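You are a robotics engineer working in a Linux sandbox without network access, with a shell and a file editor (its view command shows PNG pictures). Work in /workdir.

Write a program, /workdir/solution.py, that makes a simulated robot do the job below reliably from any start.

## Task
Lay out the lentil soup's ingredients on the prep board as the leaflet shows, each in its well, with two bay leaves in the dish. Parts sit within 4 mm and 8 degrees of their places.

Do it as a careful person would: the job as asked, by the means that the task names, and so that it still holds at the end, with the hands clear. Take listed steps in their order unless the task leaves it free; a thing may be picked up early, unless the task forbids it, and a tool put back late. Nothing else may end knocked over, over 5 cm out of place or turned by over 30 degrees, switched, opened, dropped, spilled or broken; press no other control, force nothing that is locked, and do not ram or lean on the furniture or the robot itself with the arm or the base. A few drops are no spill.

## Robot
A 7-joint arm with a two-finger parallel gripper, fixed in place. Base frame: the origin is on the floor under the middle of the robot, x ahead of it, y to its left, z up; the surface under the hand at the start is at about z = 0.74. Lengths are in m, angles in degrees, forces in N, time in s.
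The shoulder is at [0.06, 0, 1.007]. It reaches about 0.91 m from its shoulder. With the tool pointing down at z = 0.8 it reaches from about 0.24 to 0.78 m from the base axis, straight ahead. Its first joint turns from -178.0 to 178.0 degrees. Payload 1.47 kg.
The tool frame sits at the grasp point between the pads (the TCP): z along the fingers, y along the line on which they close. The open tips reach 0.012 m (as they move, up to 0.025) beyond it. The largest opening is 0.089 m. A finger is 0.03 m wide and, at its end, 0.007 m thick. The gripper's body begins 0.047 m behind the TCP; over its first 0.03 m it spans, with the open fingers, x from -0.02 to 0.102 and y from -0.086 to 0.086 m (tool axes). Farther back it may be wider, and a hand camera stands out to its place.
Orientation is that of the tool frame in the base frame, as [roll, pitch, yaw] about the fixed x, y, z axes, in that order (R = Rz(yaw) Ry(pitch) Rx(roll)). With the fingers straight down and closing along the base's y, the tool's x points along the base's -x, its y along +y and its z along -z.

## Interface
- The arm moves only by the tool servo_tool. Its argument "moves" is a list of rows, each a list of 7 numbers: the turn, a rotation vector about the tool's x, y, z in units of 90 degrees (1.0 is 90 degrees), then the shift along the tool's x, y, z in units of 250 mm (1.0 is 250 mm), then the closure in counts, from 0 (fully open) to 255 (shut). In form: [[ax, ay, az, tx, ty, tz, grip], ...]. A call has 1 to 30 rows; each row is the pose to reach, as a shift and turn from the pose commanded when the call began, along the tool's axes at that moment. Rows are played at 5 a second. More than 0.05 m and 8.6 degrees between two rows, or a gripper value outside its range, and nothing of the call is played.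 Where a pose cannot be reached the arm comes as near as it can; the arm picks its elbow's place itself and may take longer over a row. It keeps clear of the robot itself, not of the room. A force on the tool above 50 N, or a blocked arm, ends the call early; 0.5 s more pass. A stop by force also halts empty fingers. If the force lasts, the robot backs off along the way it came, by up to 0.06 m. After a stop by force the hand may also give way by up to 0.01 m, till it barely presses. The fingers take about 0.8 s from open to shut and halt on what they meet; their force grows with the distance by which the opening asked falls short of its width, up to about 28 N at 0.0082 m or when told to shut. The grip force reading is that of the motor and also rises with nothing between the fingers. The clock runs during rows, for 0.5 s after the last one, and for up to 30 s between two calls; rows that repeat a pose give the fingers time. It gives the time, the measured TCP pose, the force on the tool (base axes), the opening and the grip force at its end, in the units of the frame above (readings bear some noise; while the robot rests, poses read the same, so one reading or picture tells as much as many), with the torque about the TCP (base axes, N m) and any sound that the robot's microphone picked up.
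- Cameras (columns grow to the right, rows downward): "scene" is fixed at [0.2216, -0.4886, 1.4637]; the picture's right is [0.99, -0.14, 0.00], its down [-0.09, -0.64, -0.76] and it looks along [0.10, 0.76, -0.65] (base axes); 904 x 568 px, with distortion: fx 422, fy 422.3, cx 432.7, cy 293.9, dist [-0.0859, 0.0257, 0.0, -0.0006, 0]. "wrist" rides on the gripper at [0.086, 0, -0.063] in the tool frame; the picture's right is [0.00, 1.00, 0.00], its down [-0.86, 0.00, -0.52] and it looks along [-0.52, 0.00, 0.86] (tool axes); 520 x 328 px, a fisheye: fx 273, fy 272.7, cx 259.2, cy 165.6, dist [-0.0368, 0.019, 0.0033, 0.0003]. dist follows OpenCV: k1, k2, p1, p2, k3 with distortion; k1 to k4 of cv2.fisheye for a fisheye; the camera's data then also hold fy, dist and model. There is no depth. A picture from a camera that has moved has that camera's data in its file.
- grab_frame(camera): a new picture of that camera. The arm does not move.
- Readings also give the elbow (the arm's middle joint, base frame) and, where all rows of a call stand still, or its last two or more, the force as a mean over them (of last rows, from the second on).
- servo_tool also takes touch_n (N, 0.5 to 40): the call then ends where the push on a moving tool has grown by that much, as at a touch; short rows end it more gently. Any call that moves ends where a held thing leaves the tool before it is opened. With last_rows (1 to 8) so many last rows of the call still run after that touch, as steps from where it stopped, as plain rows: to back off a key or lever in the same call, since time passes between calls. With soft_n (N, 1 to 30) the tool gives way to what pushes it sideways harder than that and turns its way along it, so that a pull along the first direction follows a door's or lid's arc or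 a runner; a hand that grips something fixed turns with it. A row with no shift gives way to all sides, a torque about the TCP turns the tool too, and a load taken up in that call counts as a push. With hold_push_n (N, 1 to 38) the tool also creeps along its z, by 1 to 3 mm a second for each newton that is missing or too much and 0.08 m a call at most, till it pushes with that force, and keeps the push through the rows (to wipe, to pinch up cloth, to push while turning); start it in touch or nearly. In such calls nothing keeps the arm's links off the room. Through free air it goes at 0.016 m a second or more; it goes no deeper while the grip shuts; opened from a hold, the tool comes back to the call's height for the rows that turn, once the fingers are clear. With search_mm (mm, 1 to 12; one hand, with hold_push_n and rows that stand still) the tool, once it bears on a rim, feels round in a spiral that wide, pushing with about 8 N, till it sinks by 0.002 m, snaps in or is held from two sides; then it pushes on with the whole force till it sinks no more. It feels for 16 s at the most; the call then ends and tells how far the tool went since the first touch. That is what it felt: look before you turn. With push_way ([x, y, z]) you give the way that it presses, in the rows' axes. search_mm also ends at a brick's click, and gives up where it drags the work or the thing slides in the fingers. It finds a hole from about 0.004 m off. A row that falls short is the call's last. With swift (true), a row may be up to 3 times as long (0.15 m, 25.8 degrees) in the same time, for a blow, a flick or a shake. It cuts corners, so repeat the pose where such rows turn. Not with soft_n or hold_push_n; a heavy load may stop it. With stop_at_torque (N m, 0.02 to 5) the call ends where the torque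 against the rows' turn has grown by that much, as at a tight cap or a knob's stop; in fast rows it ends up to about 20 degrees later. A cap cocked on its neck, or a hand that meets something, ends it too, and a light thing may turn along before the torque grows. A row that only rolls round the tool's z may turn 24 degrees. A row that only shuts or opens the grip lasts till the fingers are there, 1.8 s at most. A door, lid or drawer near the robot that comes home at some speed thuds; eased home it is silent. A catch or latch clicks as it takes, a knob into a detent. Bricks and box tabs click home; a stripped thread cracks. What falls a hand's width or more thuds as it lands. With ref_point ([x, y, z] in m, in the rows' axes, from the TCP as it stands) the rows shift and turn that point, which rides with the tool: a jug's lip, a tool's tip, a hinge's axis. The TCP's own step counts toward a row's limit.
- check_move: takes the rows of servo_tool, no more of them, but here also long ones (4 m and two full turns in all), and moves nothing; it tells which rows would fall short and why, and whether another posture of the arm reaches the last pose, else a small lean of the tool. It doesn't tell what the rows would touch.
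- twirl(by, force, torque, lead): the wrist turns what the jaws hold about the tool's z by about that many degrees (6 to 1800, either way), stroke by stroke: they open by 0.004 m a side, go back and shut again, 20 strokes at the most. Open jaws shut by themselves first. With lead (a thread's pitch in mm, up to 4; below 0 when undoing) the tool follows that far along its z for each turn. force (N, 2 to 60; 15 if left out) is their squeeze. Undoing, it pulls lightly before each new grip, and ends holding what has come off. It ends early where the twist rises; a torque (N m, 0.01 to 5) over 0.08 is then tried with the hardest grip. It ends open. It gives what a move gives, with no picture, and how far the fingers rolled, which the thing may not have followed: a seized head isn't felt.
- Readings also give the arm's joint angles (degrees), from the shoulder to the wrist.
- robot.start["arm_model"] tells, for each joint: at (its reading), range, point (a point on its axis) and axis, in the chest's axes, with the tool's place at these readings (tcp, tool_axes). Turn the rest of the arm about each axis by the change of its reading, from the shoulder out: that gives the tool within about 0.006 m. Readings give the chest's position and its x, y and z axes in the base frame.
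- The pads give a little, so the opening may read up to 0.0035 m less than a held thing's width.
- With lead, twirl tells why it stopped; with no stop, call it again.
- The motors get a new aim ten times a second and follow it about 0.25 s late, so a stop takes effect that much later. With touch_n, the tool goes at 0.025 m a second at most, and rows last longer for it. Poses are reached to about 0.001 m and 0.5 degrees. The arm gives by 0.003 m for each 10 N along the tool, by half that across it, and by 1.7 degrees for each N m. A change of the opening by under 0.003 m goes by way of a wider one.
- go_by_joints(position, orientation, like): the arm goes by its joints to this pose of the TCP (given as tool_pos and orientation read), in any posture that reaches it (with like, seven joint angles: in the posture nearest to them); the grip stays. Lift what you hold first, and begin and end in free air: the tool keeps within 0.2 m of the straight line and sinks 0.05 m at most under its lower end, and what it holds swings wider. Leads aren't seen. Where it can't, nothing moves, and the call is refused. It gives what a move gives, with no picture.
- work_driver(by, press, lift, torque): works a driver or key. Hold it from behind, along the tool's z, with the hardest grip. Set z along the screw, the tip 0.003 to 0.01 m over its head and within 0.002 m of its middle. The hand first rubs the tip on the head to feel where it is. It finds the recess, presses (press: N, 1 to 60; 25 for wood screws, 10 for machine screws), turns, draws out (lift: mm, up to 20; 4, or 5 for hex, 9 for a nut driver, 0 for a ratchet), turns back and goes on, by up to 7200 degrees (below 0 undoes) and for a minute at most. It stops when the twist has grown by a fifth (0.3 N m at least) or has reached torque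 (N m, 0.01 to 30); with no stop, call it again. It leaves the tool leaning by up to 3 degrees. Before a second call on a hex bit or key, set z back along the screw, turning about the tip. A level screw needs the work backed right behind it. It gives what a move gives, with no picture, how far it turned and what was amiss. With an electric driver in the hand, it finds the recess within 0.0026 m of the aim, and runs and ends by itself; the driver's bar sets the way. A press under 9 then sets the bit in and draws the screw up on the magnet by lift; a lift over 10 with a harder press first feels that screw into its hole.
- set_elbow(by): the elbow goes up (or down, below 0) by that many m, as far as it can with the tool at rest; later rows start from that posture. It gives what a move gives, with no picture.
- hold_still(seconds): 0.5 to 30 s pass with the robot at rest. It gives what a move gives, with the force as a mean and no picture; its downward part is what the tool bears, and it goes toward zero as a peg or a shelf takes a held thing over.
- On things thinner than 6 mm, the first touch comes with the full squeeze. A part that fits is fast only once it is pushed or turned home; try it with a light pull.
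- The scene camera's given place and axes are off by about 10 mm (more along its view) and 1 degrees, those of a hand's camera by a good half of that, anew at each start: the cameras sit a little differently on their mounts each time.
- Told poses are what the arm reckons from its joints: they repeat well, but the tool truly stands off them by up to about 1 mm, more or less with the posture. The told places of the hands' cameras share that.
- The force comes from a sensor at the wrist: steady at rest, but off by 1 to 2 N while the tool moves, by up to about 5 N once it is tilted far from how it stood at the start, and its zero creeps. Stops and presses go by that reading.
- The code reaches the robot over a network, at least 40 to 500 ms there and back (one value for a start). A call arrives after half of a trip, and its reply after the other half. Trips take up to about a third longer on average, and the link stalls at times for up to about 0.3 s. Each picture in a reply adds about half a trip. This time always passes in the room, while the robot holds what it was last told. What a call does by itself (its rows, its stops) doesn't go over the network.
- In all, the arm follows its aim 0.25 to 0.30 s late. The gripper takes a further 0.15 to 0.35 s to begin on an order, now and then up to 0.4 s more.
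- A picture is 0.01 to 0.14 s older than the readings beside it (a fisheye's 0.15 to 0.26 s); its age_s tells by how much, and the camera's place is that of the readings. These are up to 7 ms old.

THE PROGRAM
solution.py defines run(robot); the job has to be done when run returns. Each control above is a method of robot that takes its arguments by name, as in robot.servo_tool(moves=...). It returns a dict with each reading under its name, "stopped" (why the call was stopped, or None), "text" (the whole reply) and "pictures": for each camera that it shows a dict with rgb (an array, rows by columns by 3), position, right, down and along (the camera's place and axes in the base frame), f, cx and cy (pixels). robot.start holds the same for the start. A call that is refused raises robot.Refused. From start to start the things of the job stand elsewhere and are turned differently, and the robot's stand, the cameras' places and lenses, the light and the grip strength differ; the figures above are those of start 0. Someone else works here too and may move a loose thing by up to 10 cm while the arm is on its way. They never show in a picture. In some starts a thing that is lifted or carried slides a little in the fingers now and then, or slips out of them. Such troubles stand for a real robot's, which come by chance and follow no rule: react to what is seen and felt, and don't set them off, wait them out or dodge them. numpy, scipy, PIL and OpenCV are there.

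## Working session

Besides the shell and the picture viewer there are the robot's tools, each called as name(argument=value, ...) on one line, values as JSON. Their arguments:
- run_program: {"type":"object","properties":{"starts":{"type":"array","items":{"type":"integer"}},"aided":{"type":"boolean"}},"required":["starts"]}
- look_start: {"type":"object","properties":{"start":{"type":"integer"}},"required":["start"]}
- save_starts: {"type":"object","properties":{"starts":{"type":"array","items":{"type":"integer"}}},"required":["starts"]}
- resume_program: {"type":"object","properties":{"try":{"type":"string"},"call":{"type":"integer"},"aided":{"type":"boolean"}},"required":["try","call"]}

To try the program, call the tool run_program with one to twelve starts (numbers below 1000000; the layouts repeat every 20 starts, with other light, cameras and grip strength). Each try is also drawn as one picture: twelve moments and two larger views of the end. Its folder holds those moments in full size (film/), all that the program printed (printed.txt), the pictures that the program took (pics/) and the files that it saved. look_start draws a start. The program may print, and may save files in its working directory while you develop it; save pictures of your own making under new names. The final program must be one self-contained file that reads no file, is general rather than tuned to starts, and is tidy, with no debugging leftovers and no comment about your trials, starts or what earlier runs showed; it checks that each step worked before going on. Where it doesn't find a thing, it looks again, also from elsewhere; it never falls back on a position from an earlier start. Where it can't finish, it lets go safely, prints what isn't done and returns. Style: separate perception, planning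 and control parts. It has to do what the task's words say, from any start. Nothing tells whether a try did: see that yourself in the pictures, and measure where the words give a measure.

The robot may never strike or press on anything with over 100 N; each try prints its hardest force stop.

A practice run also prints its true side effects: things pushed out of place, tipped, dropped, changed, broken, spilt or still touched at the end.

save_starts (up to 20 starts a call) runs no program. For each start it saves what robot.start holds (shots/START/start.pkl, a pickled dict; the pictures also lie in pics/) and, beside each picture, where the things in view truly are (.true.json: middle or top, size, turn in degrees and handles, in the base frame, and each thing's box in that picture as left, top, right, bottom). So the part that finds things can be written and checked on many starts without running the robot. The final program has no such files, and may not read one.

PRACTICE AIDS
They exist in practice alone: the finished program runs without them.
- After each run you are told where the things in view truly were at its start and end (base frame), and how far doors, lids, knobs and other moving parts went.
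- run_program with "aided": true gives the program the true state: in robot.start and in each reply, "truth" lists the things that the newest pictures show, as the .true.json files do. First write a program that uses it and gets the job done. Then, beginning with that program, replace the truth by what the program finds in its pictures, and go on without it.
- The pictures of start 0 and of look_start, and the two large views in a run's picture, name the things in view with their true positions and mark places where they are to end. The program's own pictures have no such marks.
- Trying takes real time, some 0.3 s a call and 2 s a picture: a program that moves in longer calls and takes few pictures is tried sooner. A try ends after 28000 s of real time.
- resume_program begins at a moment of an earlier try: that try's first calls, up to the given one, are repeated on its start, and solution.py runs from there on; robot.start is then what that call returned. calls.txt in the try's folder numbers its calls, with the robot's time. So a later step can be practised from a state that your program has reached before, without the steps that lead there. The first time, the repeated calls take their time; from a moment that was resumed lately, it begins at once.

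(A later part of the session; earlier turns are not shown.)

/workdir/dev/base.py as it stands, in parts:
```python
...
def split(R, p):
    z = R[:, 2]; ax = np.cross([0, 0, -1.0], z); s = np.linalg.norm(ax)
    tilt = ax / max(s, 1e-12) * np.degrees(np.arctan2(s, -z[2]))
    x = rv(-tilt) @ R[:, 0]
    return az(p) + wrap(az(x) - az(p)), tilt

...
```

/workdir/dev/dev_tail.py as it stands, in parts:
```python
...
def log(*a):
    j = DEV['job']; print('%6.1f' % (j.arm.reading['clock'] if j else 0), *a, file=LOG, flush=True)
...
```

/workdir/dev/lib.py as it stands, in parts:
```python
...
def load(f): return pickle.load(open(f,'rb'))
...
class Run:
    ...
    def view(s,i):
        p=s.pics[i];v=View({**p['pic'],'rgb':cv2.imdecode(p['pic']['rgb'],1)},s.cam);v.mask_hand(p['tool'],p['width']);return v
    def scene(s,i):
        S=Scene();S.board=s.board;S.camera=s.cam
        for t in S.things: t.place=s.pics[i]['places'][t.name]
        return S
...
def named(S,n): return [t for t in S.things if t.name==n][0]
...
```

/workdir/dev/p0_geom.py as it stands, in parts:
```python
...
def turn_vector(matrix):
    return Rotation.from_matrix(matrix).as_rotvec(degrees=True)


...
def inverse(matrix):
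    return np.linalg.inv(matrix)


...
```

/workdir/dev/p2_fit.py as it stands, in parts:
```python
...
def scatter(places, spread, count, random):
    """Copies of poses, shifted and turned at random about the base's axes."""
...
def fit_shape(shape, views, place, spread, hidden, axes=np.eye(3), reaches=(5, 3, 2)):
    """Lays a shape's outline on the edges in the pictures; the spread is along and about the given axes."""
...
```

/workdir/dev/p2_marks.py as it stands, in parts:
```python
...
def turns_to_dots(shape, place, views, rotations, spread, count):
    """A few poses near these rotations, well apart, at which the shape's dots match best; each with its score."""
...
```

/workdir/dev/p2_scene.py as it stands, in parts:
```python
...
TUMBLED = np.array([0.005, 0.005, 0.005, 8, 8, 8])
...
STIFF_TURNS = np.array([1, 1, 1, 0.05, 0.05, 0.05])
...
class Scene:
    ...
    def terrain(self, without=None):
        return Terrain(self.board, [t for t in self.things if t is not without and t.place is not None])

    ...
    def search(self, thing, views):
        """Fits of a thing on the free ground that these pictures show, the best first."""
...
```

View /workdir/v/a.png

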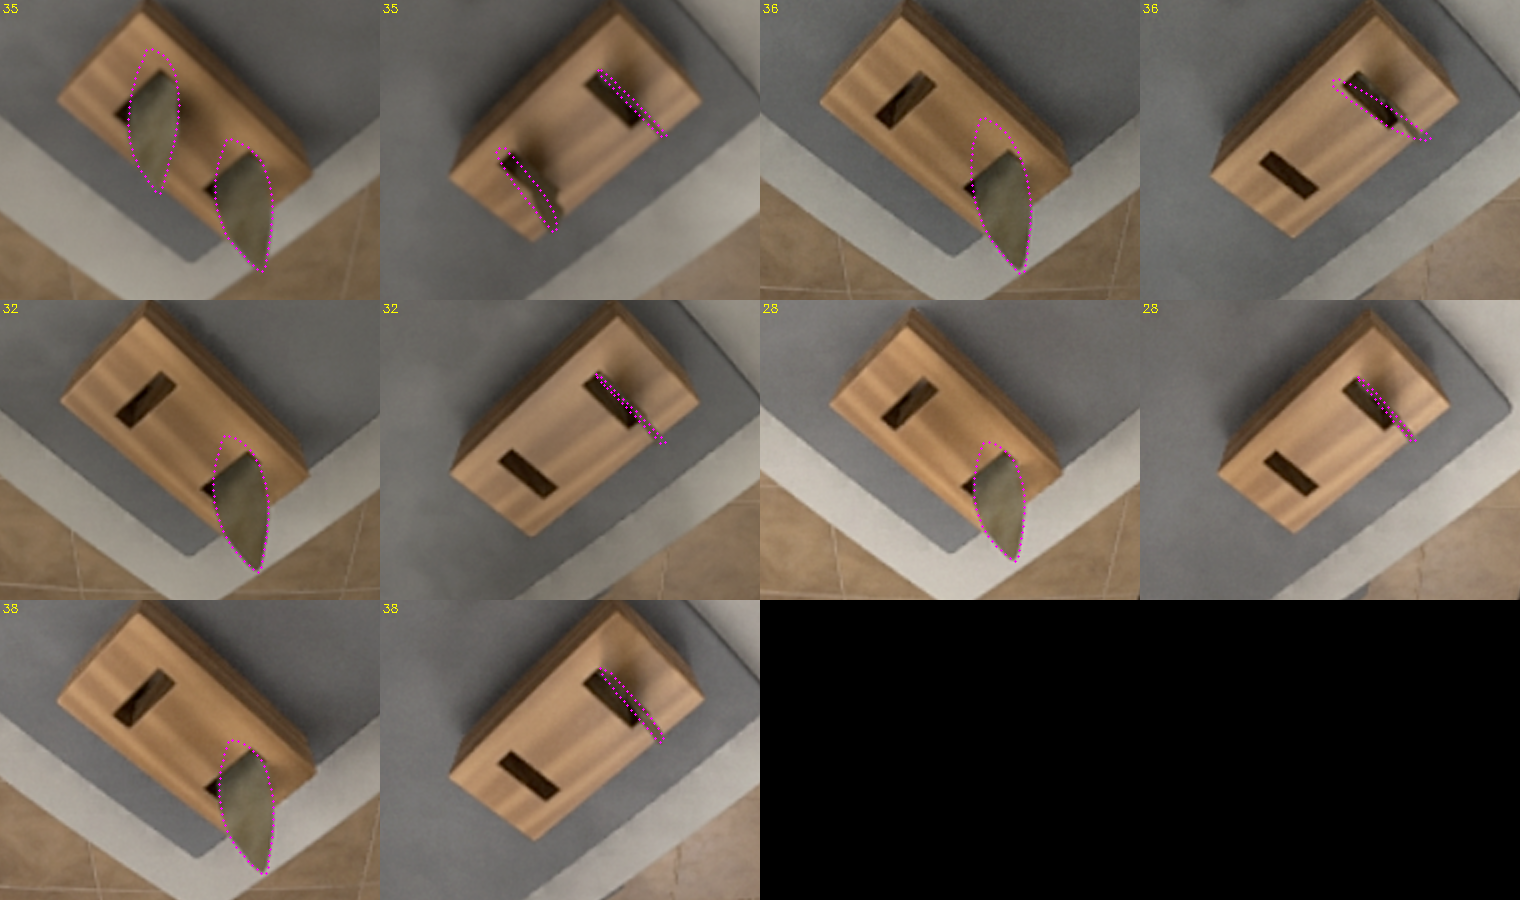

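```bash
cd /workdir && grep -h SHORT runs/01[1-6]_*/log.txt | cut -c1-150 | head -40; grep -c SHORT runs/01[1-6]_*/log.txt | grep -v ":0"; head -5 runs/016_start28/calls.txt; python3 - <<'E'
import pickle
s=pickle.load(open('/workdir/shots/0/start.pkl','rb'))
print(s['arm_model']); print(s.keys())
E
```

```text
 791.5     SHORT [ 0.766 -0.115  0.833] [  2. -15. -30.] gap [0.005 0.737] [-154.3, -63.6, 120.1, 72.3, 61.2, 58.9, -6.9] clock: 791.5 | tool_pos: [0.
 794.5     SHORT [ 0.767 -0.119  0.862] [  1. -16. -30.] gap [0.005 0.852] [-154.5, -61.9, 119.0, 71.7, 60.2, 61.7, -6.3] clock: 794.5 | tool_pos: [0.
 795.8     SHORT [ 0.766 -0.115  0.833] [  2. -15. -30.] gap [0.005 0.661] [-154.8, -62.8, 121.4, 72.2, 59.4, 58.7, -6.0] clock: 795.8 | tool_pos: [0.
 798.8     SHORT [ 0.766 -0.117  0.863] [  1. -15. -30.] gap [0.005 0.791] [-154.9, -61.1, 120.5, 71.8, 58.8, 60.9, -5.9] clock: 798.8 | tool_pos: [0.
 800.1     SHORT [ 0.766 -0.115  0.833] [  2. -15. -30.] gap [0.005 0.532] [-154.6, -62.9, 121.1, 72.4, 59.8, 58.9, -6.3] clock: 800.1 | tool_pos: [0.
 803.1     SHORT [ 0.765 -0.117  0.863] [  1. -15. -30.] gap [0.004 0.6  ] [-154.4, -61.1, 120.0, 72.5, 59.3, 60.5, -6.4] clock: 803.1 | tool_pos: [0.
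 804.4     SHORT [ 0.766 -0.115  0.833] [  2. -15. -30.] gap [0.005 0.604] [-154.7, -63.2, 120.7, 72.0, 60.0, 59.4, -6.2] clock: 804.4 | tool_pos: [0.
 807.4     SHORT [ 0.765 -0.118  0.862] [  1. -15. -30.] gap [0.005 0.671] [-154.7, -61.5, 119.8, 71.7, 59.4, 61.4, -6.1] clock: 807.4 | tool_pos: [0.
 808.7     SHORT [ 0.766 -0.115  0.833] [  2. -15. -30.] gap [0.005 1.015] [-154.0, -63.4, 120.2, 72.4, 60.3, 59.0, -5.8] clock: 808.7 | tool_pos: [0.
 811.6     SHORT [ 0.766 -0.117  0.863] [  1. -15. -30.] gap [0.004 0.837] [-154.2, -61.5, 119.3, 72.2, 59.8, 61.1, -5.9] clock: 811.6 | tool_pos: [0.
 812.9     SHORT [ 0.766 -0.115  0.833] [  2. -15. -30.] gap [0.005 0.625] [-154.1, -63.4, 120.1, 72.5, 60.8, 59.2, -6.7] clock: 812.9 | tool_pos: [0.
 815.7     SHORT [ 0.765 -0.118  0.862] [  1. -15. -30.] gap [0.005 0.617] [-154.3, -61.8, 119.2, 72.0, 60.2, 61.2, -6.6] clock: 815.7 | tool_pos: [0.
 817.0     SHORT [ 0.766 -0.115  0.833] [  2. -15. -30.] gap [0.005 0.506] [-154.9, -62.8, 121.4, 72.2, 59.4, 59.0, -6.1] clock: 817.0 | tool_pos: [0.
 820.0     SHORT [ 0.765 -0.118  0.862] [  1. -15. -30.] gap [0.004 0.608] [-154.8, -61.0, 120.4, 71.9, 58.8, 61.0, -6.1] clock: 820.0 | tool_pos: [0.
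 821.3     SHORT [ 0.766 -0.115  0.833] [  2. -15. -30.] gap [0.004 0.723] [-154.4, -62.9, 120.9, 72.6, 59.7, 58.9, -6.2] clock: 821.3 | tool_pos: [0.
 824.3     SHORT [ 0.764 -0.118  0.862] [  1. -15. -30.] gap [0.005 0.617] [-154.4, -61.3, 119.9, 72.2, 59.1, 60.9, -6.1] clock: 824.3 | tool_pos: [0.
2056.3     SHORT [0.26  0.421 0.835] [  0.   0. 150.] gap [0.005 0.374] [24.4, 13.0, 41.0, 128.3, -12.6, 42.7, -76.3] clock: 2056.3 | tool_pos: [0.257
2447.1     SHORT [0.274 0.427 0.835] [  0.   0. 150.] gap [0.004 0.316] [20.2, 16.9, 44.6, 125.7, -17.7, 43.5, -73.5] clock: 2447.1 | tool_pos: [0.271
 768.5     SHORT [ 0.729 -0.147  0.847] [ 5. -7. 45.] gap [0.005 1.474] [-21.0, 48.8, 10.2, 66.7, -1.0, 61.2, -59.1] clock: 768.5 | tool_pos: [0.7327,
 893.9     SHORT [0.272 0.533 0.934] [ 12. -29.  44.] gap [0.005 0.299] [80.2, 7.9, -10.7, 123.7, -30.0, 22.9, 50.4] clock: 893.9 | tool_pos: [0.2757,
1156.2     SHORT [0.272 0.533 0.934] [ 12. -29.  44.] gap [0.004 0.317] [175.5, -44.2, -90.8, 120.2, -81.4, 57.1, 77.5] clock: 1156.2 | tool_pos: [0.2
1158.4     SHORT [0.272 0.529 0.96 ] [ 12. -29.  44.] gap [0.025 0.   ] [175.5, -44.2, -90.8, 120.2, -81.3, 57.0, 77.5] clock: 1158.4 | tool_pos: [0.2
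1171.8     SHORT [0.524 0.442 0.857] [ -0.  -0. -90.] gap [0.037 7.206] [175.2, -70.8, -92.6, 82.0, -70.4, 90.1, 159.6] clock: 1171.8 | tool_pos: [0.5
1174.3     SHORT [0.507 0.42  0.907] [ -0.   0. -83.] gap [0.014 0.412] [175.3, -69.3, -92.7, 81.2, -69.0, 90.5, 159.3] clock: 1174.3 | tool_pos: [0.5
1175.6     SHORT [0.524 0.442 0.857] [ -0.  -0. -90.] gap [0.044 6.404] [175.4, -69.3, -92.9, 81.1, -69.0, 90.4, 159.7] clock: 1175.6 | tool_pos: [0.5
1178.1     SHORT [0.509 0.42  0.917] [  0.   0. -84.] gap [0.015 0.245] [175.4, -71.4, -89.1, 80.2, -71.6, 93.6, 160.0] clock: 1178.1 | tool_pos: [0.5
1179.2     SHORT [0.524 0.442 0.857] [ -0.  -0. -90.] gap [0.052 6.307] [175.3, -71.4, -89.2, 80.3, -71.7, 93.5, 160.1] clock: 1179.2 | tool_pos: [0.5
1181.8     SHORT [0.51  0.418 0.926] [  0.   0. -84.] gap [0.017 0.64 ] [175.1, -67.4, -92.7, 80.3, -67.0, 90.5, 159.2] clock: 1181.8 | tool_pos: [0.5
1182.9     SHORT [0.524 0.442 0.857] [ -0.  -0. -90.] gap [0.057 5.459] [175.1, -67.5, -92.9, 80.2, -67.1, 90.3, 159.6] clock: 1182.9 | tool_pos: [0.5
1185.5     SHORT [0.512 0.418 0.932] [  1.   1. -85.] gap [0.016 0.   ] [175.4, -66.5, -93.0, 79.2, -66.1, 90.8, 159.0] clock: 1185.5 | tool_pos: [0.5
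1186.6     SHORT [0.524 0.442 0.857] [ -0.  -0. -90.] gap [0.063 4.965] [175.3, -66.6, -93.2, 79.4, -66.2, 90.6, 159.5] clock: 1186.6 | tool_pos: [0.5
1189.1     SHORT [0.514 0.417 0.939] [  1.   1. -85.] gap [0.017 0.   ] [175.7, -65.7, -93.3, 78.4, -65.3, 91.1, 158.9] clock: 1189.1 | tool_pos: [0.5
1252.1     SHORT [0.272 0.419 0.934] [ 12. -29.  44.] gap [0.004 0.375] [13.7, -17.8, 53.2, 147.5, 6.6, 14.6, 18.7] clock: 1252.1 | tool_pos: [0.2746,
runs/016_start28/log.txt:16
runs/016_start34/log.txt:2
runs/016_start38/log.txt:15
1 0.1 s grab_frame
2 4.1 s go_by_joints
3 5.3 s servo_tool
4 5.4 s grab_frame
5 10.2 s servo_tool
{'at': [57.21, -20.84, 0.04, 123.13, 0.0, 77.68, -122.76], 'range': [[-175.0, 175.0], [-116.0, 118.0], [-175.0, 175.0], [-3.0, 181.0], [-175.0, 175.0], [-95.0, 178.0], [-175.0, 175.0]], 'point': [[0.06, 0.0, 0.0], [0.06, 0.0, 0.0], [0.0036, -0.0876, 0.2738], [0.0301, -0.0464, 0.2925], [0.22, 0.249, 0.2953], [0.22, 0.249, 0.2953], [0.2612, 0.3129, 0.1984]], 'axis': [[0.0, 0.0, 1.0], [-0.8407, 0.5416, 0.0], [-0.1927, -0.2991, 0.9346], [-0.841, 0.541, -0.0003], [0.5286, 0.8217, -0.2129], [-0.841, 0.541, -0.0003], [0.0005, 0.0003, -1.0]], 'slides': [False, False, False, False, False, False, False], 'tcp': [0.2613, 0.313, 0.0486], 'tool_axes': [[-1.0, -0.0002, -0.0005], [-0.0002, 1.0, 0.0003], [0.0005, 0.0003, -1.0]]}
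dict_keys(['stopped', 'text', 'clock', 'tool_pos', 'orientation', 'wrist_force', 'torque', 'gripper_width', 'grip_force', 'joint angles', 'elbow', 'chest position', 'chest axes', 'pictures', 'arm_model'])
```

```bash
cd /workdir && for s in 34 37; do echo "--- $s"; grep -n "rack\|TROUBLE\|SHORT\|==" runs/016_start$s/log.txt | head -40 | cut -c1-200; done; sed -n '/== first potato/,/== squash/p' runs/016_start37/log.txt | head -50 | cut -c1-200
```

```text
--- 34
3:  28.6     search #4 rack [0.59, 0.58, 0.48] (427.3 -116.1 -7.0 y178 t0) 
15:  63.3     examine #6 rack [0.65, 0.2, 0.09] (416.3 -131.6 -41.5 y89 t29) 
16:  63.3     rack #6 first leaf NO
17:  63.3     rack #6 second leaf NO
33: 210.8 TROUBLE in find it isn't found
34: 228.0     examine #35 rack [0.4, 0.44, 0.14] (414.2 -130.9 -41.3 y86 t29) 
35: 228.0     rack #35 first leaf NO
36: 228.0     rack #35 second leaf NO
52: 390.2 TROUBLE in find it isn't found
53: 390.2 == jar
67: 455.2 == coriander
81: 511.2 == cumin
94: 566.2 == oregano
107: 631.7 == tomato
120: 678.1 == onion
133: 727.6 == first potato
146: 784.0 == second potato
159: 837.9 == squash
184: 941.0 == sausage
198:1004.3 == dish
211:1048.0 == first leaf
212:1059.9     examine #126 rack [0.49, 0.39, 0.14] (412.2 -133.7 -48.8 y89 t35) 
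213:1059.9     rack #126 first leaf NO
214:1059.9     rack #126 second leaf NO
229:1194.7 TROUBLE in find it isn't found
231:1216.6     examine #153 rack [0.48, 0.38, 0.13] (404.0 -133.8 -46.4 y-106 t33) 
232:1216.6     rack #153 first leaf NO
233:1216.6     rack #153 second leaf NO
248:1356.9 TROUBLE in find it isn't found
250:1378.7     examine #180 rack [0.46, 0.46, 0.14] (404.0 -133.0 -46.4 y-104 t33) 
251:1378.7     rack #180 first leaf NO
252:1378.7     rack #180 second leaf NO
267:1514.0 TROUBLE in find it isn't found
269:1535.7     examine #207 rack [0.47, 0.42, 0.17] (405.9 -133.5 -46.4 y-101 t33) 
270:1535.7     rack #207 first leaf NO
271:1535.7     rack #207 second leaf NO
286:1672.9 TROUBLE in find it isn't found
288:1694.7     examine #234 rack [0.36, 0.38, 0.15] (405.7 -134.5 -46.5 y-100 t33) 
289:1694.7     rack #234 first leaf NO
290:1694.7     rack #234 second leaf NO
--- 37
3:  25.9     search #4 rack [0.67, 0.57, 0.56] (387.8 -113.7 -7.0 y-180 t0) 
15:  59.6     examine #6 rack [0.62, 0.62, 0.62] (385.3 -114.1 -7.7 y180 t0) 
16:  59.6     rack #6 first leaf (370.0 -114.4 14.1 y-4 t80)TRUE(370.0 -114.7 15.4 y-5 t78)
17:  59.6     rack #6 second leaf (410.2 -114.2 13.9 y-9 t80)TRUE(410.3 -115.3 15.3 y-5 t78)
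18:  59.6 == jar
31: 113.7 == coriander
44: 159.9 == cumin
57: 203.6 == oregano
70: 263.4 == tomato
83: 306.2 == onion
98: 352.8 == first potato
112: 409.0 == second potato
147: 511.4 TROUBLE in approach there is no way to hold it
170: 572.4 TROUBLE in approach there is no way to hold it
176: 584.9 TROUBLE in approach there is no way to hold it
182: 597.3 TROUBLE in approach there is no way to hold it
188: 609.8 TROUBLE in approach there is no way to hold it
193: 622.8 == squash
207: 673.3 == sausage
222: 730.5 == dish
235: 769.5 == first leaf
236: 782.1     examine #89 rack [0.6, 0.6, 0.6] (385.5 -114.2 -7.6 y180 t0) 
237: 782.1     rack #89 first leaf (370.4 -114.8 13.8 y-3 t80)TRUE(370.0 -114.7 15.4 y-6 t77)
238: 782.1     rack #89 second leaf (409.3 -113.8 13.9 y-15 t75)TRUE(410.3 -115.3 15.3 y-6 t77)
250: 830.8 == second leaf
251: 842.4     examine #95 rack [0.72, 0.71, 0.71] (385.5 -114.2 -7.9 y180 t1) 
252: 842.4     rack #95 second leaf (409.6 -113.9 13.3 y-15 t76)TRUE(410.3 -115.3 15.3 y-6 t77)
270: 896.8 == second potato
275: 906.1 TROUBLE in approach there is no way to hold it
281: 918.2 TROUBLE in approach there is no way to hold it
287: 930.6 TROUBLE in approach there is no way to hold it
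293: 943.0 TROUBLE in approach there is no way to hold it
299: 955.4 TROUBLE in approach there is no way to hold it
305: 968.0 TROUBLE in approach there is no way to hold it
311: 980.6 TROUBLE in approach there is no way to hold it
317: 992.9 TROUBLE in approach there is no way to hold it
323:1005.5 == squash
 352.8 == first potato
 352.8     plan lean 0/0 roll -34/-67 tip 13.0 spare 0.318 target (8.0 6.0 7.5 y-0 t0)
 358.7     follow #37 first potato 0.76 (-325.4 -112.4 -0.7 y70 t0) TRUE(-325.8 -111.8 0.8 y70 t5)
 358.7     plan lean 0/0 roll -34/-67 tip 13.0 spare 0.318 target (8.0 6.0 7.5 y-0 t0)
 366.3     feel short 1.0 F [-0.6, -0.1, -0.4] w 0.0628
 370.2     residual (np.float64(0.0007239783312188922), np.float64(0.5718386064243808))
 370.2     inhand #38 q0.67 [ 0.1  0.  -0.1] [-0.  0.  0.] (-325.9 -112.5 -0.2 y70 t0) TRUE(-325.8 -111.8 0.8 y70 t5)
 372.1     grip 38.5 -> 42.8 15.5 N
 391.3     inhand #39 q0.74 [-0.1  0.2 -0.4] [-0.  0.  0.] (7.7 6.0 34.3 y0 t0) TRUE(7.8 6.2 34.6 y0 t6)
 397.7     feel short 2.5 F [0.1, 0.5, -0.4] w 0.0428
 399.0     grip 52.8 -> 52.7 0.0 N
 409.0     examine #41 first potato [0.81, 0.82, 0.82] (8.4 5.5 7.4 y-2 t0) TRUE(8.4 5.5 8.6 y0 t5)
 409.0     sits True [0.7 1.6]
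 409.0   done
 409.0 == second potato
 409.0     plan lean 0/0 roll 9/-62 tip 13.0 spare 0.316 target (78.0 16.0 7.5 y-0 t0)
 414.0     follow #42 second potato 0.75 (-244.3 -87.3 -0.5 y107 t0) TRUE(-245.2 -87.6 0.7 y105 t5)
 414.0     plan lean 0/0 roll 13/-62 tip 13.0 spare 0.316 target (78.0 16.0 7.5 y-0 t0)
 419.2     feel short 0.6 F [-0.4, 0.4, -0.2] w 0.0628
 419.2     inhand #43 q0.71 [ 0.  -0.2 -1. ] [-0.  0.  0.] (-244.5 -87.6 0.0 y107 t0) TRUE(-245.2 -87.6 0.7 y105 t5)
 421.0     grip 38.5 -> 42.8 15.8 N
 439.9     inhand #44 q0.74 [-0.1  0.3 -0.7] [-0.  0.  0.] (78.4 15.2 35.2 y-0 t0) TRUE(79.2 15.6 35.5 y-1 t5)
 439.9     local board (-0.4 -0.5 0.2 y-0 t0)
 447.5     feel short 2.0 F [-0.4, 0.3, -0.5] w 0.0428
 448.8     grip 52.8 -> 53.2 0.0 N
 458.5     examine #46 second potato [0.53] (79.4 15.8 4.0 y172 t121) TRUE(78.4 16.3 8.5 y-2 t5)
 458.5     sits False [  3.8 123.8]
 458.5     NO PLAN
 458.5     plan lean 0/31 roll 92/-33 tip 21.0 spare 0.160 target (78.0 16.0 13.3 y119 t90)
 463.5     follow #47 second potato 0.52 (76.6 17.1 3.9 y-175 t121) TRUE(78.4 16.3 8.5 y-2 t5)
 463.5     NO PLAN
 463.5     plan lean 0/31 roll 104/-31 tip 20.9 spare 0.160 target (78.0 16.0 13.3 y121 t90)
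 466.5     follow #48 second potato 0.46 (76.9 17.0 3.9 y-176 t121) TRUE(78.4 16.3 8.5 y-2 t5)
 466.5     NO PLAN
 466.5     plan lean 0/31 roll 104/-32 tip 21.0 spare 0.160 target (78.0 16.0 13.3 y121 t90)
 469.4     follow #49 second potato 0.50 (75.9 17.3 3.6 y-167 t121) TRUE(78.4 16.3 8.5 y-2 t5)
 469.4     NO PLAN
 469.4     plan lean 0/31 roll 113/-33 tip 20.8 spare 0.160 target (78.0 16.0 13.3 y120 t90)
 478.4     feel short 0.9 F [0.2, 0.1, -0.2] w 0.052
 481.0     inhand #50 q0.39 [-1.  -0.5  1.5] [ 0.  0. -0.] (76.9 17.0 2.6 y-167 t121) TRUE(78.4 16.3 8.5 y-2 t5)
 482.6     grip 38.9 -> 42.8 10.9 N
 490.1     inhand #51 q0.54 [-5.8  0.5 10.5] [ 0. -0.  0.] (78.3 15.3 27.9 y118 t90) TRUE(74.2 13.4 42.5 y-146 t25)
 495.9     residual (np.float64(0.0008279060593041214), np.float64(0.2985345358517448))
 499.6     feel short 0.8 F [-0.8, 0.4, -0.9] w 0.0428
 501.3     grip 50.8 -> 50.8 0.0 N
 511.4     examine #53 second potato [0.59] (83.4 16.4 6.1 y-163 t137) TRUE(82.7 16.3 9.5 y-147 t12)
 511.4     sits False [  5.6 167.3]
 511.4     NO PLAN
 511.4     NO PLAN
 511.4 TROUBLE in approach there is no way to hold it
```

```bash
cd /workdir && grep -h "examine.*potato" runs/01[1-6]_*/log.txt | cut -c1-160 | awk '{print}' | grep -v "t5)$" | head -40; grep -h "examine.*potato" runs/01[1-6]_*/log.txt | wc -l;  sed -n '/== first potato/,/== squash/p' runs/016_start36/log.txt | cut -c1-170;  sed -n '/== first potato/,/== squash/p' runs/016_start39/log.txt | cut -c1-170
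```

```text
 421.6     examine #41 first potato [0.84, 0.84, 0.84] (7.6 4.2 7.3 y-0 t0) TRUE(7.2 4.9 8.4 y3 t8)
 841.5     examine #81 first potato [0.74, 0.76, 0.76] (8.3 4.8 6.8 y0 t0) TRUE(9.4 5.5 8.2 y2 t1)
1450.1     examine #109 first potato [0.81, 0.72, 0.73] (5.8 6.7 8.3 y11 t0) TRUE(5.4 8.1 9.1 y4 t20)
1483.5     examine #114 first potato [0.76] (5.5 7.3 9.3 y-4 t16) TRUE(6.1 8.8 9.1 y-3 t28)
1512.8     examine #119 first potato [0.55] (6.9 3.2 5.6 y-31 t139) TRUE(6.1 4.5 9.1 y-3 t18)
1523.6     examine #121 first potato [0.54] (8.0 5.4 5.9 y23 t130) TRUE(6.1 4.5 9.1 y-3 t18)
1534.5     examine #123 first potato [0.8, 0.67] (5.7 3.6 9.5 y-3 t12) TRUE(6.1 4.5 9.1 y-3 t18)
1569.5     examine #128 first potato [0.85, 0.75, 0.75] (5.4 3.7 8.4 y-3 t0) TRUE(4.7 4.5 9.1 y-4 t15)
1618.5     examine #133 second potato [0.85, 0.71, 0.72] (75.7 14.6 9.9 y-8 t14) TRUE(76.1 15.0 9.2 y-6 t19)
1655.0     examine #138 second potato [0.87, 0.71, 0.7] (75.4 14.4 9.1 y1 t12) TRUE(75.4 15.8 9.2 y-1 t18)
1706.8     examine #145 second potato [0.8] (76.6 15.2 10.3 y-4 t15) TRUE(76.8 15.8 10.2 y-3 t22)
1743.2     examine #150 second potato [0.84, 0.81, 0.8] (75.2 15.7 8.5 y0 t0) TRUE(74.7 16.5 9.2 y-0 t16)
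3110.8     examine #318 second potato [0.82, 0.78, 0.78] (75.8 18.4 7.7 y4 t0) TRUE(76.1 19.3 7.2 y2 t14)
 398.6     examine #41 first potato [0.83, 0.84, 0.85] (7.9 4.0 7.3 y1 t0) TRUE(8.4 4.8 8.5 y3 t8)
 395.9     examine #41 first potato [0.83, 0.82, 0.82] (7.3 3.8 7.6 y-1 t0) TRUE(7.4 4.6 9.9 y1 t8)
 442.8     examine #46 second potato [0.74, 0.75, 0.76] (77.0 14.9 7.5 y-2 t0) TRUE(76.7 15.7 9.9 y-0 t8)
 423.0     examine #46 first potato [0.8, 0.84, 0.84] (7.9 2.6 7.1 y-5 t0) TRUE(8.5 2.9 7.6 y-2 t8)
 455.0     examine #51 first potato [0.82, 0.85, 0.85] (7.9 6.0 7.4 y-5 t0) TRUE(7.8 6.5 7.6 y-5 t8)
 511.4     examine #53 second potato [0.59] (83.4 16.4 6.1 y-163 t137) TRUE(82.7 16.3 9.5 y-147 t12)
 524.7     examine #55 second potato [0.53] (83.4 16.7 6.3 y69 t120) TRUE(82.7 16.3 9.5 y-147 t12)
 572.4     examine #62 second potato [0.73] (70.5 19.8 10.8 y-70 t36) TRUE(70.6 19.8 11.5 y-68 t28)
 584.9     examine #64 second potato [0.53] (68.7 20.4 6.9 y-57 t129) TRUE(70.6 19.8 11.5 y-68 t28)
 597.3     examine #66 second potato [0.56] (69.2 18.2 5.8 y-42 t107) TRUE(70.6 19.8 11.5 y-68 t28)
 609.8     examine #68 second potato [0.51] (70.0 18.2 5.6 y140 t125) TRUE(70.6 19.8 11.5 y-68 t28)
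 622.8     examine #70 second potato [0.49] (69.8 20.8 11.0 y74 t137) TRUE(70.6 19.8 11.5 y-68 t28)
 906.1     examine #102 second potato [0.72] (70.3 19.5 10.6 y-65 t33) TRUE(70.6 19.8 11.5 y-68 t27)
 918.2     examine #104 second potato [0.79, 0.74] (70.0 19.4 10.4 y-65 t32) TRUE(70.6 19.8 11.5 y-68 t27)
 930.6     examine #106 second potato [0.76, 0.75] (70.1 19.6 10.4 y-66 t32) TRUE(70.6 19.8 11.5 y-68 t27)
 943.0     examine #108 second potato [0.73, 0.75] (70.0 19.4 10.5 y-66 t32) TRUE(70.6 19.8 11.5 y-68 t27)
 955.4     examine #110 second potato [0.71, 0.75] (70.1 19.4 10.2 y-66 t32) TRUE(70.6 19.8 11.5 y-68 t27)
 968.0     examine #112 second potato [0.75, 0.75] (70.0 19.4 10.2 y-66 t32) TRUE(70.6 19.8 11.5 y-68 t27)
 980.6     examine #114 second potato [0.74, 0.77] (70.1 19.3 10.2 y-66 t32) TRUE(70.6 19.8 11.5 y-68 t27)
 992.9     examine #116 second potato [0.75, 0.79] (70.0 19.4 10.1 y-67 t31) TRUE(70.6 19.8 11.5 y-68 t27)
1005.5     examine #118 second potato [0.78, 0.78] (70.0 19.4 10.2 y-66 t31) TRUE(70.6 19.8 11.5 y-68 t27)
 430.2     examine #45 first potato [0.76, 0.77, 0.78] (7.5 4.6 7.3 y-3 t0) TRUE(5.9 4.1 9.2 y-0 t8)
 480.6     examine #50 second potato [0.71, 0.68, 0.68] (78.7 13.2 7.2 y-3 t0) TRUE(77.2 12.7 9.2 y1 t8)
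 516.2     examine #55 second potato [0.73, 0.74, 0.75] (78.3 16.8 7.5 y-18 t0) TRUE(76.4 16.3 9.1 y-4 t8)
 553.2     examine #61 second potato [0.67, 0.71, 0.71] (79.3 16.1 6.8 y3 t0) TRUE(77.2 15.6 9.1 y7 t8)
84
 374.1 == first potato
 374.1     plan lean 0/0 roll -38/-67 tip 13.0 spare 0.316 target (8.0 6.0 7.5 y0 t0)
 379.9     follow #42 first potato 0.78 (-326.1 -110.6 -0.5 y71 t0) TRUE(-326.1 -110.3 -0.4 y70 t5)
 379.9     plan lean 0/0 roll -34/-67 tip 13.0 spare 0.317 target (8.0 6.0 7.5 y0 t0)
 385.8     feel short 0.3 F [-0.2, -0.3, -0.4] w 0.0629
 385.8     inhand #43 q0.76 [-0.2  0.1 -0.1] [-0.  0.  0.] (-326.2 -110.6 -0.2 y71 t0) TRUE(-326.1 -110.3 -0.4 y70 t5)
 387.7     grip 38.5 -> 42.8 15.7 N
 406.7     inhand #44 q0.74 [-0.2  0.1  1. ] [-0. -0.  0.] (8.0 4.0 31.7 y-0 t0) TRUE(8.5 4.3 31.6 y-2 t6)
 412.8     feel short 2.4 F [0.0, 0.1, -0.3] w 0.0425
 414.0     grip 52.5 -> 52.4 0.0 N
 423.0     examine #46 first potato [0.8, 0.84, 0.84] (7.9 2.6 7.1 y-5 t0) TRUE(8.5 2.9 7.6 y-2 t8)
 423.0     sits False [3.4 4.6]
 423.0     plan lean 0/0 roll 108/113 tip 13.3 spare 0.200 target (8.0 6.0 7.5 y0 t0)
 427.7     follow #47 first potato 0.77 (8.3 2.6 7.1 y4 t0) TRUE(8.5 2.9 7.6 y-2 t8)
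 427.7     plan lean 0/0 roll 117/113 tip 13.4 spare 0.200 target (8.0 6.0 7.5 y0 t0)
 432.9     feel short 0.3 F [-0.4, -0.1, -0.7] w 0.0626
 432.9     inhand #48 q0.56 [ 0.4  0.2 -0.7] [-0.  0.  0.] (7.7 2.5 7.7 y4 t0) TRUE(8.5 2.9 7.6 y-2 t8)
 434.5     grip 38.5 -> 42.5 15.0 N
 437.4     inhand #49 q0.61 [ 0.1 -0.4 -0.2] [ 0. -0.  0.] (8.4 5.5 33.5 y0 t0) TRUE(8.5 5.8 33.6 y-5 t8)
 444.8     feel short 1.5 F [0.2, -0.1, -0.6] w 0.0425
 446.0     grip 52.5 -> 52.4 0.0 N
 455.0     examine #51 first potato [0.82, 0.85, 0.85] (7.9 6.0 7.4 y-5 t0) TRUE(7.8 6.5 7.6 y-5 t8)
 455.0     sits True [0.2 5.4]
 455.0   done
 455.0 == second potato
 455.0     plan lean 0/0 roll 11/-62 tip 13.0 spare 0.315 target (78.0 16.0 7.5 y0 t0)
 459.8     follow #52 second potato 0.79 (-245.1 -85.9 -0.7 y106 t0) TRUE(-245.5 -86.4 -0.4 y105 t5)
 459.8     plan lean 0/0 roll 12/-62 tip 13.0 spare 0.316 target (78.0 16.0 7.5 y0 t0)
 466.0     feel short 0.3 F [-0.2, -0.1, -0.9] w 0.0636
 466.0     inhand #53 q0.77 [-0.1 -0.2 -0.4] [-0.  0.  0.] (-245.0 -86.0 -0.1 y105 t0) TRUE(-245.5 -86.4 -0.4 y105 t5)
 467.7     grip 38.5 -> 42.8 15.6 N
 486.4     inhand #54 q0.75 [-0.2  0.1 -0. ] [-0.  0.  0.] (77.8 16.5 33.5 y0 t0) TRUE(77.9 16.9 33.6 y-0 t5)
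 493.6     feel short 1.9 F [-0.1, -0.3, -0.5] w 0.0428
 494.9     grip 52.8 -> 52.7 0.1 N
 503.7     examine #56 second potato [0.82, 0.8, 0.8] (77.4 16.1 7.0 y-1 t0) TRUE(77.2 16.2 7.6 y-0 t5)
 503.7     sits True [0.7 1.1]
 503.7   done
 503.7 == squash
 377.1 == first potato
 377.1     plan lean 0/0 roll -36/-68 tip 13.0 spare 0.316 target (8.0 6.0 7.5 y-0 t0)
 383.4     follow #41 first potato 0.81 (-325.4 -115.6 -0.6 y71 t0) TRUE(-326.4 -116.0 1.6 y71 t5)
 383.4     plan lean 0/0 roll -34/-68 tip 13.0 spare 0.317 target (8.0 6.0 7.5 y-0 t0)
 389.8     feel short 0.3 F [-0.1, 0.3, -0.1] w 0.0627
 389.8     inhand #42 q0.73 [-0.   0.1 -0.6] [-0. -0.  0.] (-325.4 -115.8 0.2 y71 t0) TRUE(-326.4 -116.0 1.6 y71 t5)
 391.6     grip 38.5 -> 42.9 9.1 N
 410.8     inhand #43 q0.71 [ 0.1  0.4 -0.4] [-0.  0.  0.] (7.4 6.8 35.0 y0 t0) TRUE(5.9 7.0 36.2 y1 t6)
 410.8     local board (-0.7 -0.8 0.3 y0 t0)
 416.3     residual (np.float64(0.0007782786242961402), np.float64(0.4298918324017757))
 419.6     feel short 2.8 F [0.1, 0.3, 0.0] w 0.0429
 420.9     grip 52.9 -> 53.1 0.1 N
 430.2     examine #45 first potato [0.76, 0.77, 0.78] (7.5 4.6 7.3 y-3 t0) TRUE(5.9 4.1 9.2 y-0 t8)
 430.2     sits True [1.5 3.4]
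 430.2   done
 430.2 == second potato
 430.2     plan lean 0/0 roll 9/-62 tip 13.0 spare 0.315 target (78.0 16.0 7.5 y-0 t0)
 435.0     follow #46 second potato 0.81 (-244.0 -89.7 -0.5 y105 t0) TRUE(-246.1 -90.9 1.5 y106 t5)
 435.0     plan lean 0/0 roll 11/-62 tip 13.0 spare 0.316 target (78.0 16.0 7.5 y-0 t0)
 439.4     residual (np.float64(0.0008351105567243986), np.float64(0.11902154488824804))
 442.8     feel short 0.6 F [0.1, -0.1, 0.0] w 0.0627
 442.8     inhand #47 q0.72 [ 0.2 -0.2 -0.5] [-0.  0.  0.] (-244.0 -90.1 -0.3 y105 t0) TRUE(-246.1 -90.9 1.5 y106 t5)
 444.6     grip 38.5 -> 42.9 8.7 N
 463.4     inhand #48 q0.71 [ 0.7  0.3 -0.7] [-0.  0.  0.] (78.6 16.0 34.4 y0 t0) TRUE(77.9 16.3 36.1 y2 t6)
 469.8     feel short 3.0 F [-0.2, 0.2, 0.4] w 0.0429
 471.2     grip 52.9 -> 53.1 0.0 N
 480.6     examine #50 second potato [0.71, 0.68, 0.68] (78.7 13.2 7.2 y-3 t0) TRUE(77.2 12.7 9.2 y1 t8)
 480.6     sits False [2.9 3.4]
 480.6     plan lean 0/0 roll 115/118 tip 13.4 spare 0.161 target (78.0 16.0 7.5 y-0 t0)
 485.7     follow #51 second potato 0.75 (78.4 13.8 6.9 y5 t0) TRUE(77.2 12.7 9.2 y1 t8)
 485.7     plan lean 8/8 roll 123/118 tip 15.7 spare 0.179 target (78.0 16.0 7.5 y-0 t0)
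 490.9     feel short 0.6 F [0.0, 0.2, 0.2] w 0.0627
 490.9     inhand #52 q0.47 [ 0.1  0.1 -0.7] [-0.  0.  0.] (77.7 13.7 7.6 y5 t0) TRUE(77.2 12.7 9.2 y1 t8)
 492.6     grip 38.5 -> 42.4 8.9 N
 495.7     inhand #53 q0.40 [ 0.5 -0.1  0.1] [-0. -0. -0.] (78.2 15.6 33.7 y-0 t0) TRUE(76.5 14.9 35.1 y-4 t8)
 495.7     local board (-0.5 0.9 -0.2 y0 t0)
 501.2     residual (np.float64(0.0007963343348882064), np.float64(0.2730004572108636))
 504.8     feel short 2.1 F [0.0, 0.1, 0.5] w 0.0424
 506.2     grip 52.4 -> 52.0 0.1 N
 516.2     examine #55 second potato [0.73, 0.74, 0.75] (78.3 16.8 7.5 y-18 t0) TRUE(76.4 16.3 9.1 y-4 t8)
 516.2     local board (-0.0 0.6 -0.1 y0 t0)
 516.2     sits False [ 0.8 17.9]
 516.2     plan lean 16/16 roll -80/-62 tip 17.2 spare 0.143 target (78.0 16.0 7.5 y-0 t0)
 521.6     follow #56 second potato 0.64 (77.4 16.1 7.2 y-12 t0) TRUE(76.4 16.3 9.1 y-4 t8)
 521.6     plan lean 0/0 roll -74/-62 tip 13.3 spare 0.159 target (78.0 16.0 7.5 y-0 t0)
 523.9     follow #57 second potato 0.79 (77.2 16.2 6.9 y-11 t0) TRUE(76.4 16.3 9.1 y-4 t8)
 523.9     plan lean 0/0 roll -73/-62 tip 13.7 spare 0.159 target (78.0 16.0 7.5 y-0 t0)
 528.8     feel short 0.7 F [-0.2, 0.1, 0.0] w 0.0627
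 530.1     inhand #58 q0.52 [ 0.   0.2 -1.2] [ 0.  0. -0.] (77.5 16.1 7.5 y-11 t0) TRUE(76.4 16.3 9.1 y-4 t8)
 532.5     grip 38.5 -> 43.2 10.6 N
 535.7     inhand #59 q0.69 [ 0.8  0.5 -0.5] [-0. -0. -0.] (79.1 15.4 33.7 y-0 t0) TRUE(77.9 14.9 35.1 y7 t8)
 542.1     feel short 2.3 F [-0.4, -0.1, 0.7] w 0.0432
 544.0     grip 53.2 -> 53.6 0.0 N
 553.2     examine #61 second potato [0.67, 0.71, 0.71] (79.3 16.1 6.8 y3 t0) TRUE(77.2 15.6 9.1 y7 t8)
 553.2     sits True [1.5 3.5]
 553.2   done
 553.2 == squash
```

```bash
cd /workdir/dev && cat > t19.py <<'E'
from lib import *
import re
def local(shape,place,views,hidden):
    for sp in (5,2.5):
        place=fit_shape(shape,views,place,TUMBLED*STIFF_TURNS*(1,1,1,.1,.1,.1),hidden).place
        near=scatter(place[None],(0,0,0,sp,sp,sp),400,np.random.default_rng(0))[:,:3,:3]
        place,score=turns_to_dots(shape,place,views,near,(2,2,2),1)[0]
    f=fit_shape(shape,views,place,TUMBLED*STIFF_TURNS*(1,1,1,.1,.1,.1),hidden)
    return f,score
for d in sorted(glob.glob('/workdir/runs/01[1-6]_*')):
    n=os.path.basename(d)
    ex=re.findall(r'examine #(\d+) (\w+ potato) (.*)',open(d+'/log.txt').read())
    if not ex: continue
    try: r=Run(n)
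    except Exception: continue
    for i,name,rest in ex[:6]:
        i=int(i);S=r.scene(i);t=named(S,name)
        if t.place is None or t.tilt>30: continue
        views=[r.view(i-1),r.view(i)];f,sc=local(t.shape,t.place,views,S.terrain(t).hidden)
        Q=inverse(S.board)@f.place
        print(n,i,name[:3],'q%.2f s%.2f'%(f.quality,sc),np.round(Q[:3,3]*1000,1),np.round(turn_vector(Q[:3,:3]),1),rest[rest.index('TRUE'):] if 'TRUE' in rest else '',flush=True)
E
timeout 550 python3 t19.py
```

```text
013_start20 41 fir q0.81 s0.09 [8.2 5.5 6.8] [1.  0.4 3.9] TRUE(6.9 6.2 8.2 y4 t5)
013_start20 46 sec q0.81 s0.10 [78.  15.5  6.9] [ 1.  -0.2  1.9] TRUE(76.8 15.5 8.1 y2 t5)
013_start21 46 fir q0.78 s0.08 [9.3 6.4 6.8] [ 0.9 -0.1  0.4] TRUE(9.5 6.8 6.8 y-0 t5)
013_start21 51 sec q0.79 s0.07 [78.7 15.8  6.8] [ 1.3 -0.1 -0.9] TRUE(79.6 16.9 6.8 y-0 t5)
013_start23 41 fir q0.83 s0.08 [7.6 6.1 7.5] [1.1 0.2 2.2] TRUE(7.7 6.0 7.9 y2 t5)
013_start23 46 sec q0.83 s0.08 [77.4 15.4  7.4] [ 1.3 -1.1  1.8] TRUE(77.1 15.7 7.8 y2 t5)
013_start24 41 fir q0.81 s0.09 [7.  6.2 6.9] [ 1.2 -0.3 -0.1] TRUE(7.2 7.8 7.9 y0 t5)
013_start24 46 sec q0.80 s0.07 [78.2 16.5  6.7] [ 0.7 -1.1 -0.2] TRUE(78.6 17.1 7.9 y0 t5)
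013_start25 41 fir q0.83 s0.09 [7.6 3.9 7. ] [6.7 0.2 3.6] TRUE(7.2 4.9 8.4 y3 t8)
013_start25 46 sec q0.81 s0.09 [77.2 16.8  7.3] [ 2.1 -0.6  0.4] TRUE(76.4 18.0 8.3 y0 t5)
013_start26 41 fir q0.74 s0.09 [8.5 6.6 7.2] [ 1.   1.2 -0.4] TRUE(8.3 7.1 8.0 y0 t5)
013_start26 46 sec q0.77 s0.10 [77.8 15.6  6.3] [ 1.5  0.9 -2.4] TRUE(78.3 16.5 8.0 y-1 t5)
013_start27 81 fir q0.73 s0.09 [8.4 4.6 6.2] [2.  6.3 2.5] TRUE(9.4 5.5 8.2 y2 t1)
013_start27 86 sec q0.78 s0.09 [80.2 15.2  6.4] [1.9 0.9 0.4] TRUE(80.9 15.8 8.1 y-0 t5)
013_start27 220 sec q0.72 s0.08 [79.8 17.1  6.7] [ 0.6 -1.4 -1.9] TRUE(80.2 17.9 8.1 y-1 t5)
013_start27 222 sec q0.73 s0.08 [79.8 16.7  6.2] [ 1.3 -0.9 -1.1] TRUE(80.2 17.9 8.1 y-1 t5)
013_start27 224 sec q0.80 s0.09 [79.6 16.8  6.6] [ 2.3  1.  -0.9] TRUE(80.2 17.9 8.1 y-1 t5)
013_start27 226 sec q0.73 s0.09 [79.3 17.1  6.7] [ 2.5  0.4 -1.1] TRUE(80.2 17.9 8.1 y-1 t5)
013_start28 109 fir q0.78 s0.06 [5.3 7.2 9.4] [-7.8 -7.2  2.4] TRUE(5.4 8.1 9.1 y4 t20)
013_start28 114 fir q0.74 s0.06 [5.6 7.4 9.3] [-13.1 -11.   -6.3] TRUE(6.1 8.8 9.1 y-3 t28)
013_start28 119 fir q0.82 s0.08 [6.  3.5 9.2] [ 0.9 -9.1 -2.5] TRUE(6.1 4.5 9.1 y-3 t18)
013_start28 128 fir q0.85 s0.07 [4.9 3.9 9.1] [-0.4 -7.9 -4.7] TRUE(4.7 4.5 9.1 y-4 t15)
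013_start29 41 fir q0.80 s0.09 [6.8 5.7 6.9] [0.8 0.1 0.3] TRUE(6.7 6.7 9.3 y2 t5)
013_start29 46 sec q0.80 s0.09 [77.8 16.6  6.9] [ 0.6 -0.9  0.1] TRUE(78.0 17.6 9.2 y0 t5)
013_start30 46 fir q0.78 s0.08 [7.  7.1 7.1] [ 1.4  0.3 -1.7] TRUE(6.8 7.9 7.8 y-1 t5)
013_start30 51 sec q0.77 s0.08 [76.7 15.5  6.6] [ 1.9 -0.8 -2.2] TRUE(76.1 15.8 7.7 y-1 t5)
013_start31 41 fir q0.84 s0.08 [7.9 3.7 7. ] [ 6.5 -0.2  3.3] TRUE(8.4 4.8 8.5 y3 t8)
013_start31 46 sec q0.83 s0.07 [77.1 15.8  7.7] [ 1.4 -0.4  1.6] TRUE(77.1 16.5 8.5 y3 t5)
016_start22 41 fir q0.82 s0.08 [8.7 5.8 7.3] [ 1.  -0.3 -0.4] TRUE(8.6 6.5 8.1 y0 t5)
016_start22 46 sec q0.83 s0.09 [77.6 15.   7.1] [ 1.3 -0.9  0.8] TRUE(78.0 16.6 8.1 y0 t5)
016_start27 41 fir q0.81 s0.09 [8.5 6.  6.8] [1.3 1.4 0.2] TRUE(8.8 6.4 7.7 y1 t5)
016_start27 46 sec q0.83 s0.09 [77.8 15.1  6.5] [2.4 0.6 0.8] TRUE(78.2 15.8 7.6 y-0 t5)
016_start28 41 fir q0.86 s0.07 [7.8 5.7 7.5] [ 0.8 -0.4  0.2] TRUE(7.7 5.9 7.4 y1 t5)
016_start28 46 sec q0.86 s0.07 [78.3 16.   7.7] [ 1.2 -0.5  1.2] TRUE(78.5 16.8 7.5 y1 t5)
016_start29 41 fir q0.84 s0.08 [7.3 3.5 7.4] [5.7 0.3 1.4] TRUE(7.4 4.6 9.9 y1 t8)
016_start29 46 sec q0.76 s0.10 [77.  14.7  7.2] [ 7.  -0.3  1.1] TRUE(76.7 15.7 9.9 y-0 t8)
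016_start32 41 fir q0.83 s0.09 [9.8 5.5 6.8] [1.4 0.2 1.2] TRUE(9.4 6.2 7.3 y0 t5)
016_start32 46 sec q0.80 s0.10 [77.7 14.5  7.1] [ 2. -1.  1.] TRUE(77.4 15.3 7.2 y0 t5)
016_start33 45 fir q0.84 s0.07 [9.  5.3 6.8] [2.  0.2 0.3] TRUE(9.3 5.4 7.9 y1 t5)
016_start33 50 sec q0.81 s0.08 [79.  15.6  7.2] [ 1.4 -1.  -1.9] TRUE(79.4 15.5 7.8 y-1 t5)
016_start34 97 fir q0.81 s0.09 [7.9 5.  7. ] [ 1.1 -0.1  0.1] TRUE(8.2 5.5 8.2 y-0 t5)
016_start34 102 sec q0.80 s0.08 [77.7 16.3  7. ] [ 1.1 -0.5  0.8] TRUE(77.5 16.8 8.2 y1 t5)
016_start35 41 fir q0.79 s0.08 [8.2 5.6 6.7] [ 1.6 -0.   1. ] TRUE(8.4 6.8 8.1 y1 t5)
016_start35 46 sec q0.80 s0.09 [77.9 15.6  6.9] [ 1.5 -2.   0.4] TRUE(77.7 16.6 8.1 y-0 t5)
016_start36 46 fir q0.80 s0.09 [7.9 2.4 6.9] [ 6.1 -0.  -1.4] TRUE(8.5 2.9 7.6 y-2 t8)
016_start36 51 fir q0.84 s0.12 [7.9 5.7 7.1] [ 7.5  1.8 -4.1] TRUE(7.8 6.5 7.6 y-5 t8)
016_start36 56 sec q0.80 s0.09 [77.4 16.   6.9] [ 1.5 -1.2 -0.8] TRUE(77.2 16.2 7.6 y-0 t5)
016_start37 41 fir q0.81 s0.08 [8.5 5.4 7.3] [ 1.3 -0.1 -0.4] TRUE(8.4 5.5 8.6 y0 t5)
016_start37 46 sec q0.82 s0.09 [78.2 15.4  7. ] [ 1.1 -1.5 -1.9] TRUE(78.4 16.3 8.5 y-2 t5)
016_start38 46 fir q0.83 s0.09 [8.2 5.8 7.2] [1.8 1.1 0.7] TRUE(8.1 6.9 8.0 y0 t5)
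016_start38 51 sec q0.84 s0.11 [78.6 15.7  6.9] [1.9 1.  0.7] TRUE(78.8 16.9 8.0 y0 t5)
016_start39 45 fir q0.76 s0.06 [7.5 4.4 7.2] [ 5.3  0.2 -2.1] TRUE(5.9 4.1 9.2 y-0 t8)
016_start39 50 sec q0.70 s0.08 [78.8 12.9  6.6] [ 6.7 -2.2  0.2] TRUE(77.2 12.7 9.2 y1 t8)
016_start39 55 sec q0.74 s0.09 [78.3 16.4  7.2] [ 8.1  1.3 -4.4] TRUE(76.4 16.3 9.1 y-4 t8)
016_start39 61 sec q0.70 s0.07 [79.4 15.7  6.3] [ 6.2 -1.1  6.1] TRUE(77.2 15.6 9.1 y7 t8)
```

```bash
cd /workdir && python3 - <<'E'
import glob,re,collections
import numpy as np
D=collections.defaultdict(list)
for f in sorted(glob.glob('runs/01[1-6]_*/log.txt')):
    if '014' in f or '015' in f: continue
    cur=None;held=False
    for l in open(f):
        if ' == ' in l: cur=l.split('== ')[1].strip().split()[-1]
        if ' grip ' in l: held=float(l.split()[-2])>1.5
        m=re.search(r'inhand #(\d+) q([\d.]+) \[(.*?)\] \[(.*?)\] \((.*?)\) TRUE\((.*?)\)',l)
        if m and held:
            p=[float(x.lstrip('yt')) for x in m[5].split()];t=[float(x.lstrip('yt')) for x in m[6].split()]
            D[cur].append((f.split('/')[1],float(m[2]),np.array(m[3].split(),float),np.array(m[4].split(),float),p,t))
for k,v in D.items():
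    print(k,len(v))
    for n,q,s,r,p,t in v:
        if abs(r).max()>2 or t[4]-5*(k=='potato')>2 or np.hypot(p[0]-t[0],p[1]-t[1])>2.2: print('   ',n,q,s,r,p,t)
E
```

```text
Traceback (most recent call last):
  File "<stdin>", line 9, in <module>
ValueError: could not convert string to float: 'is'
```

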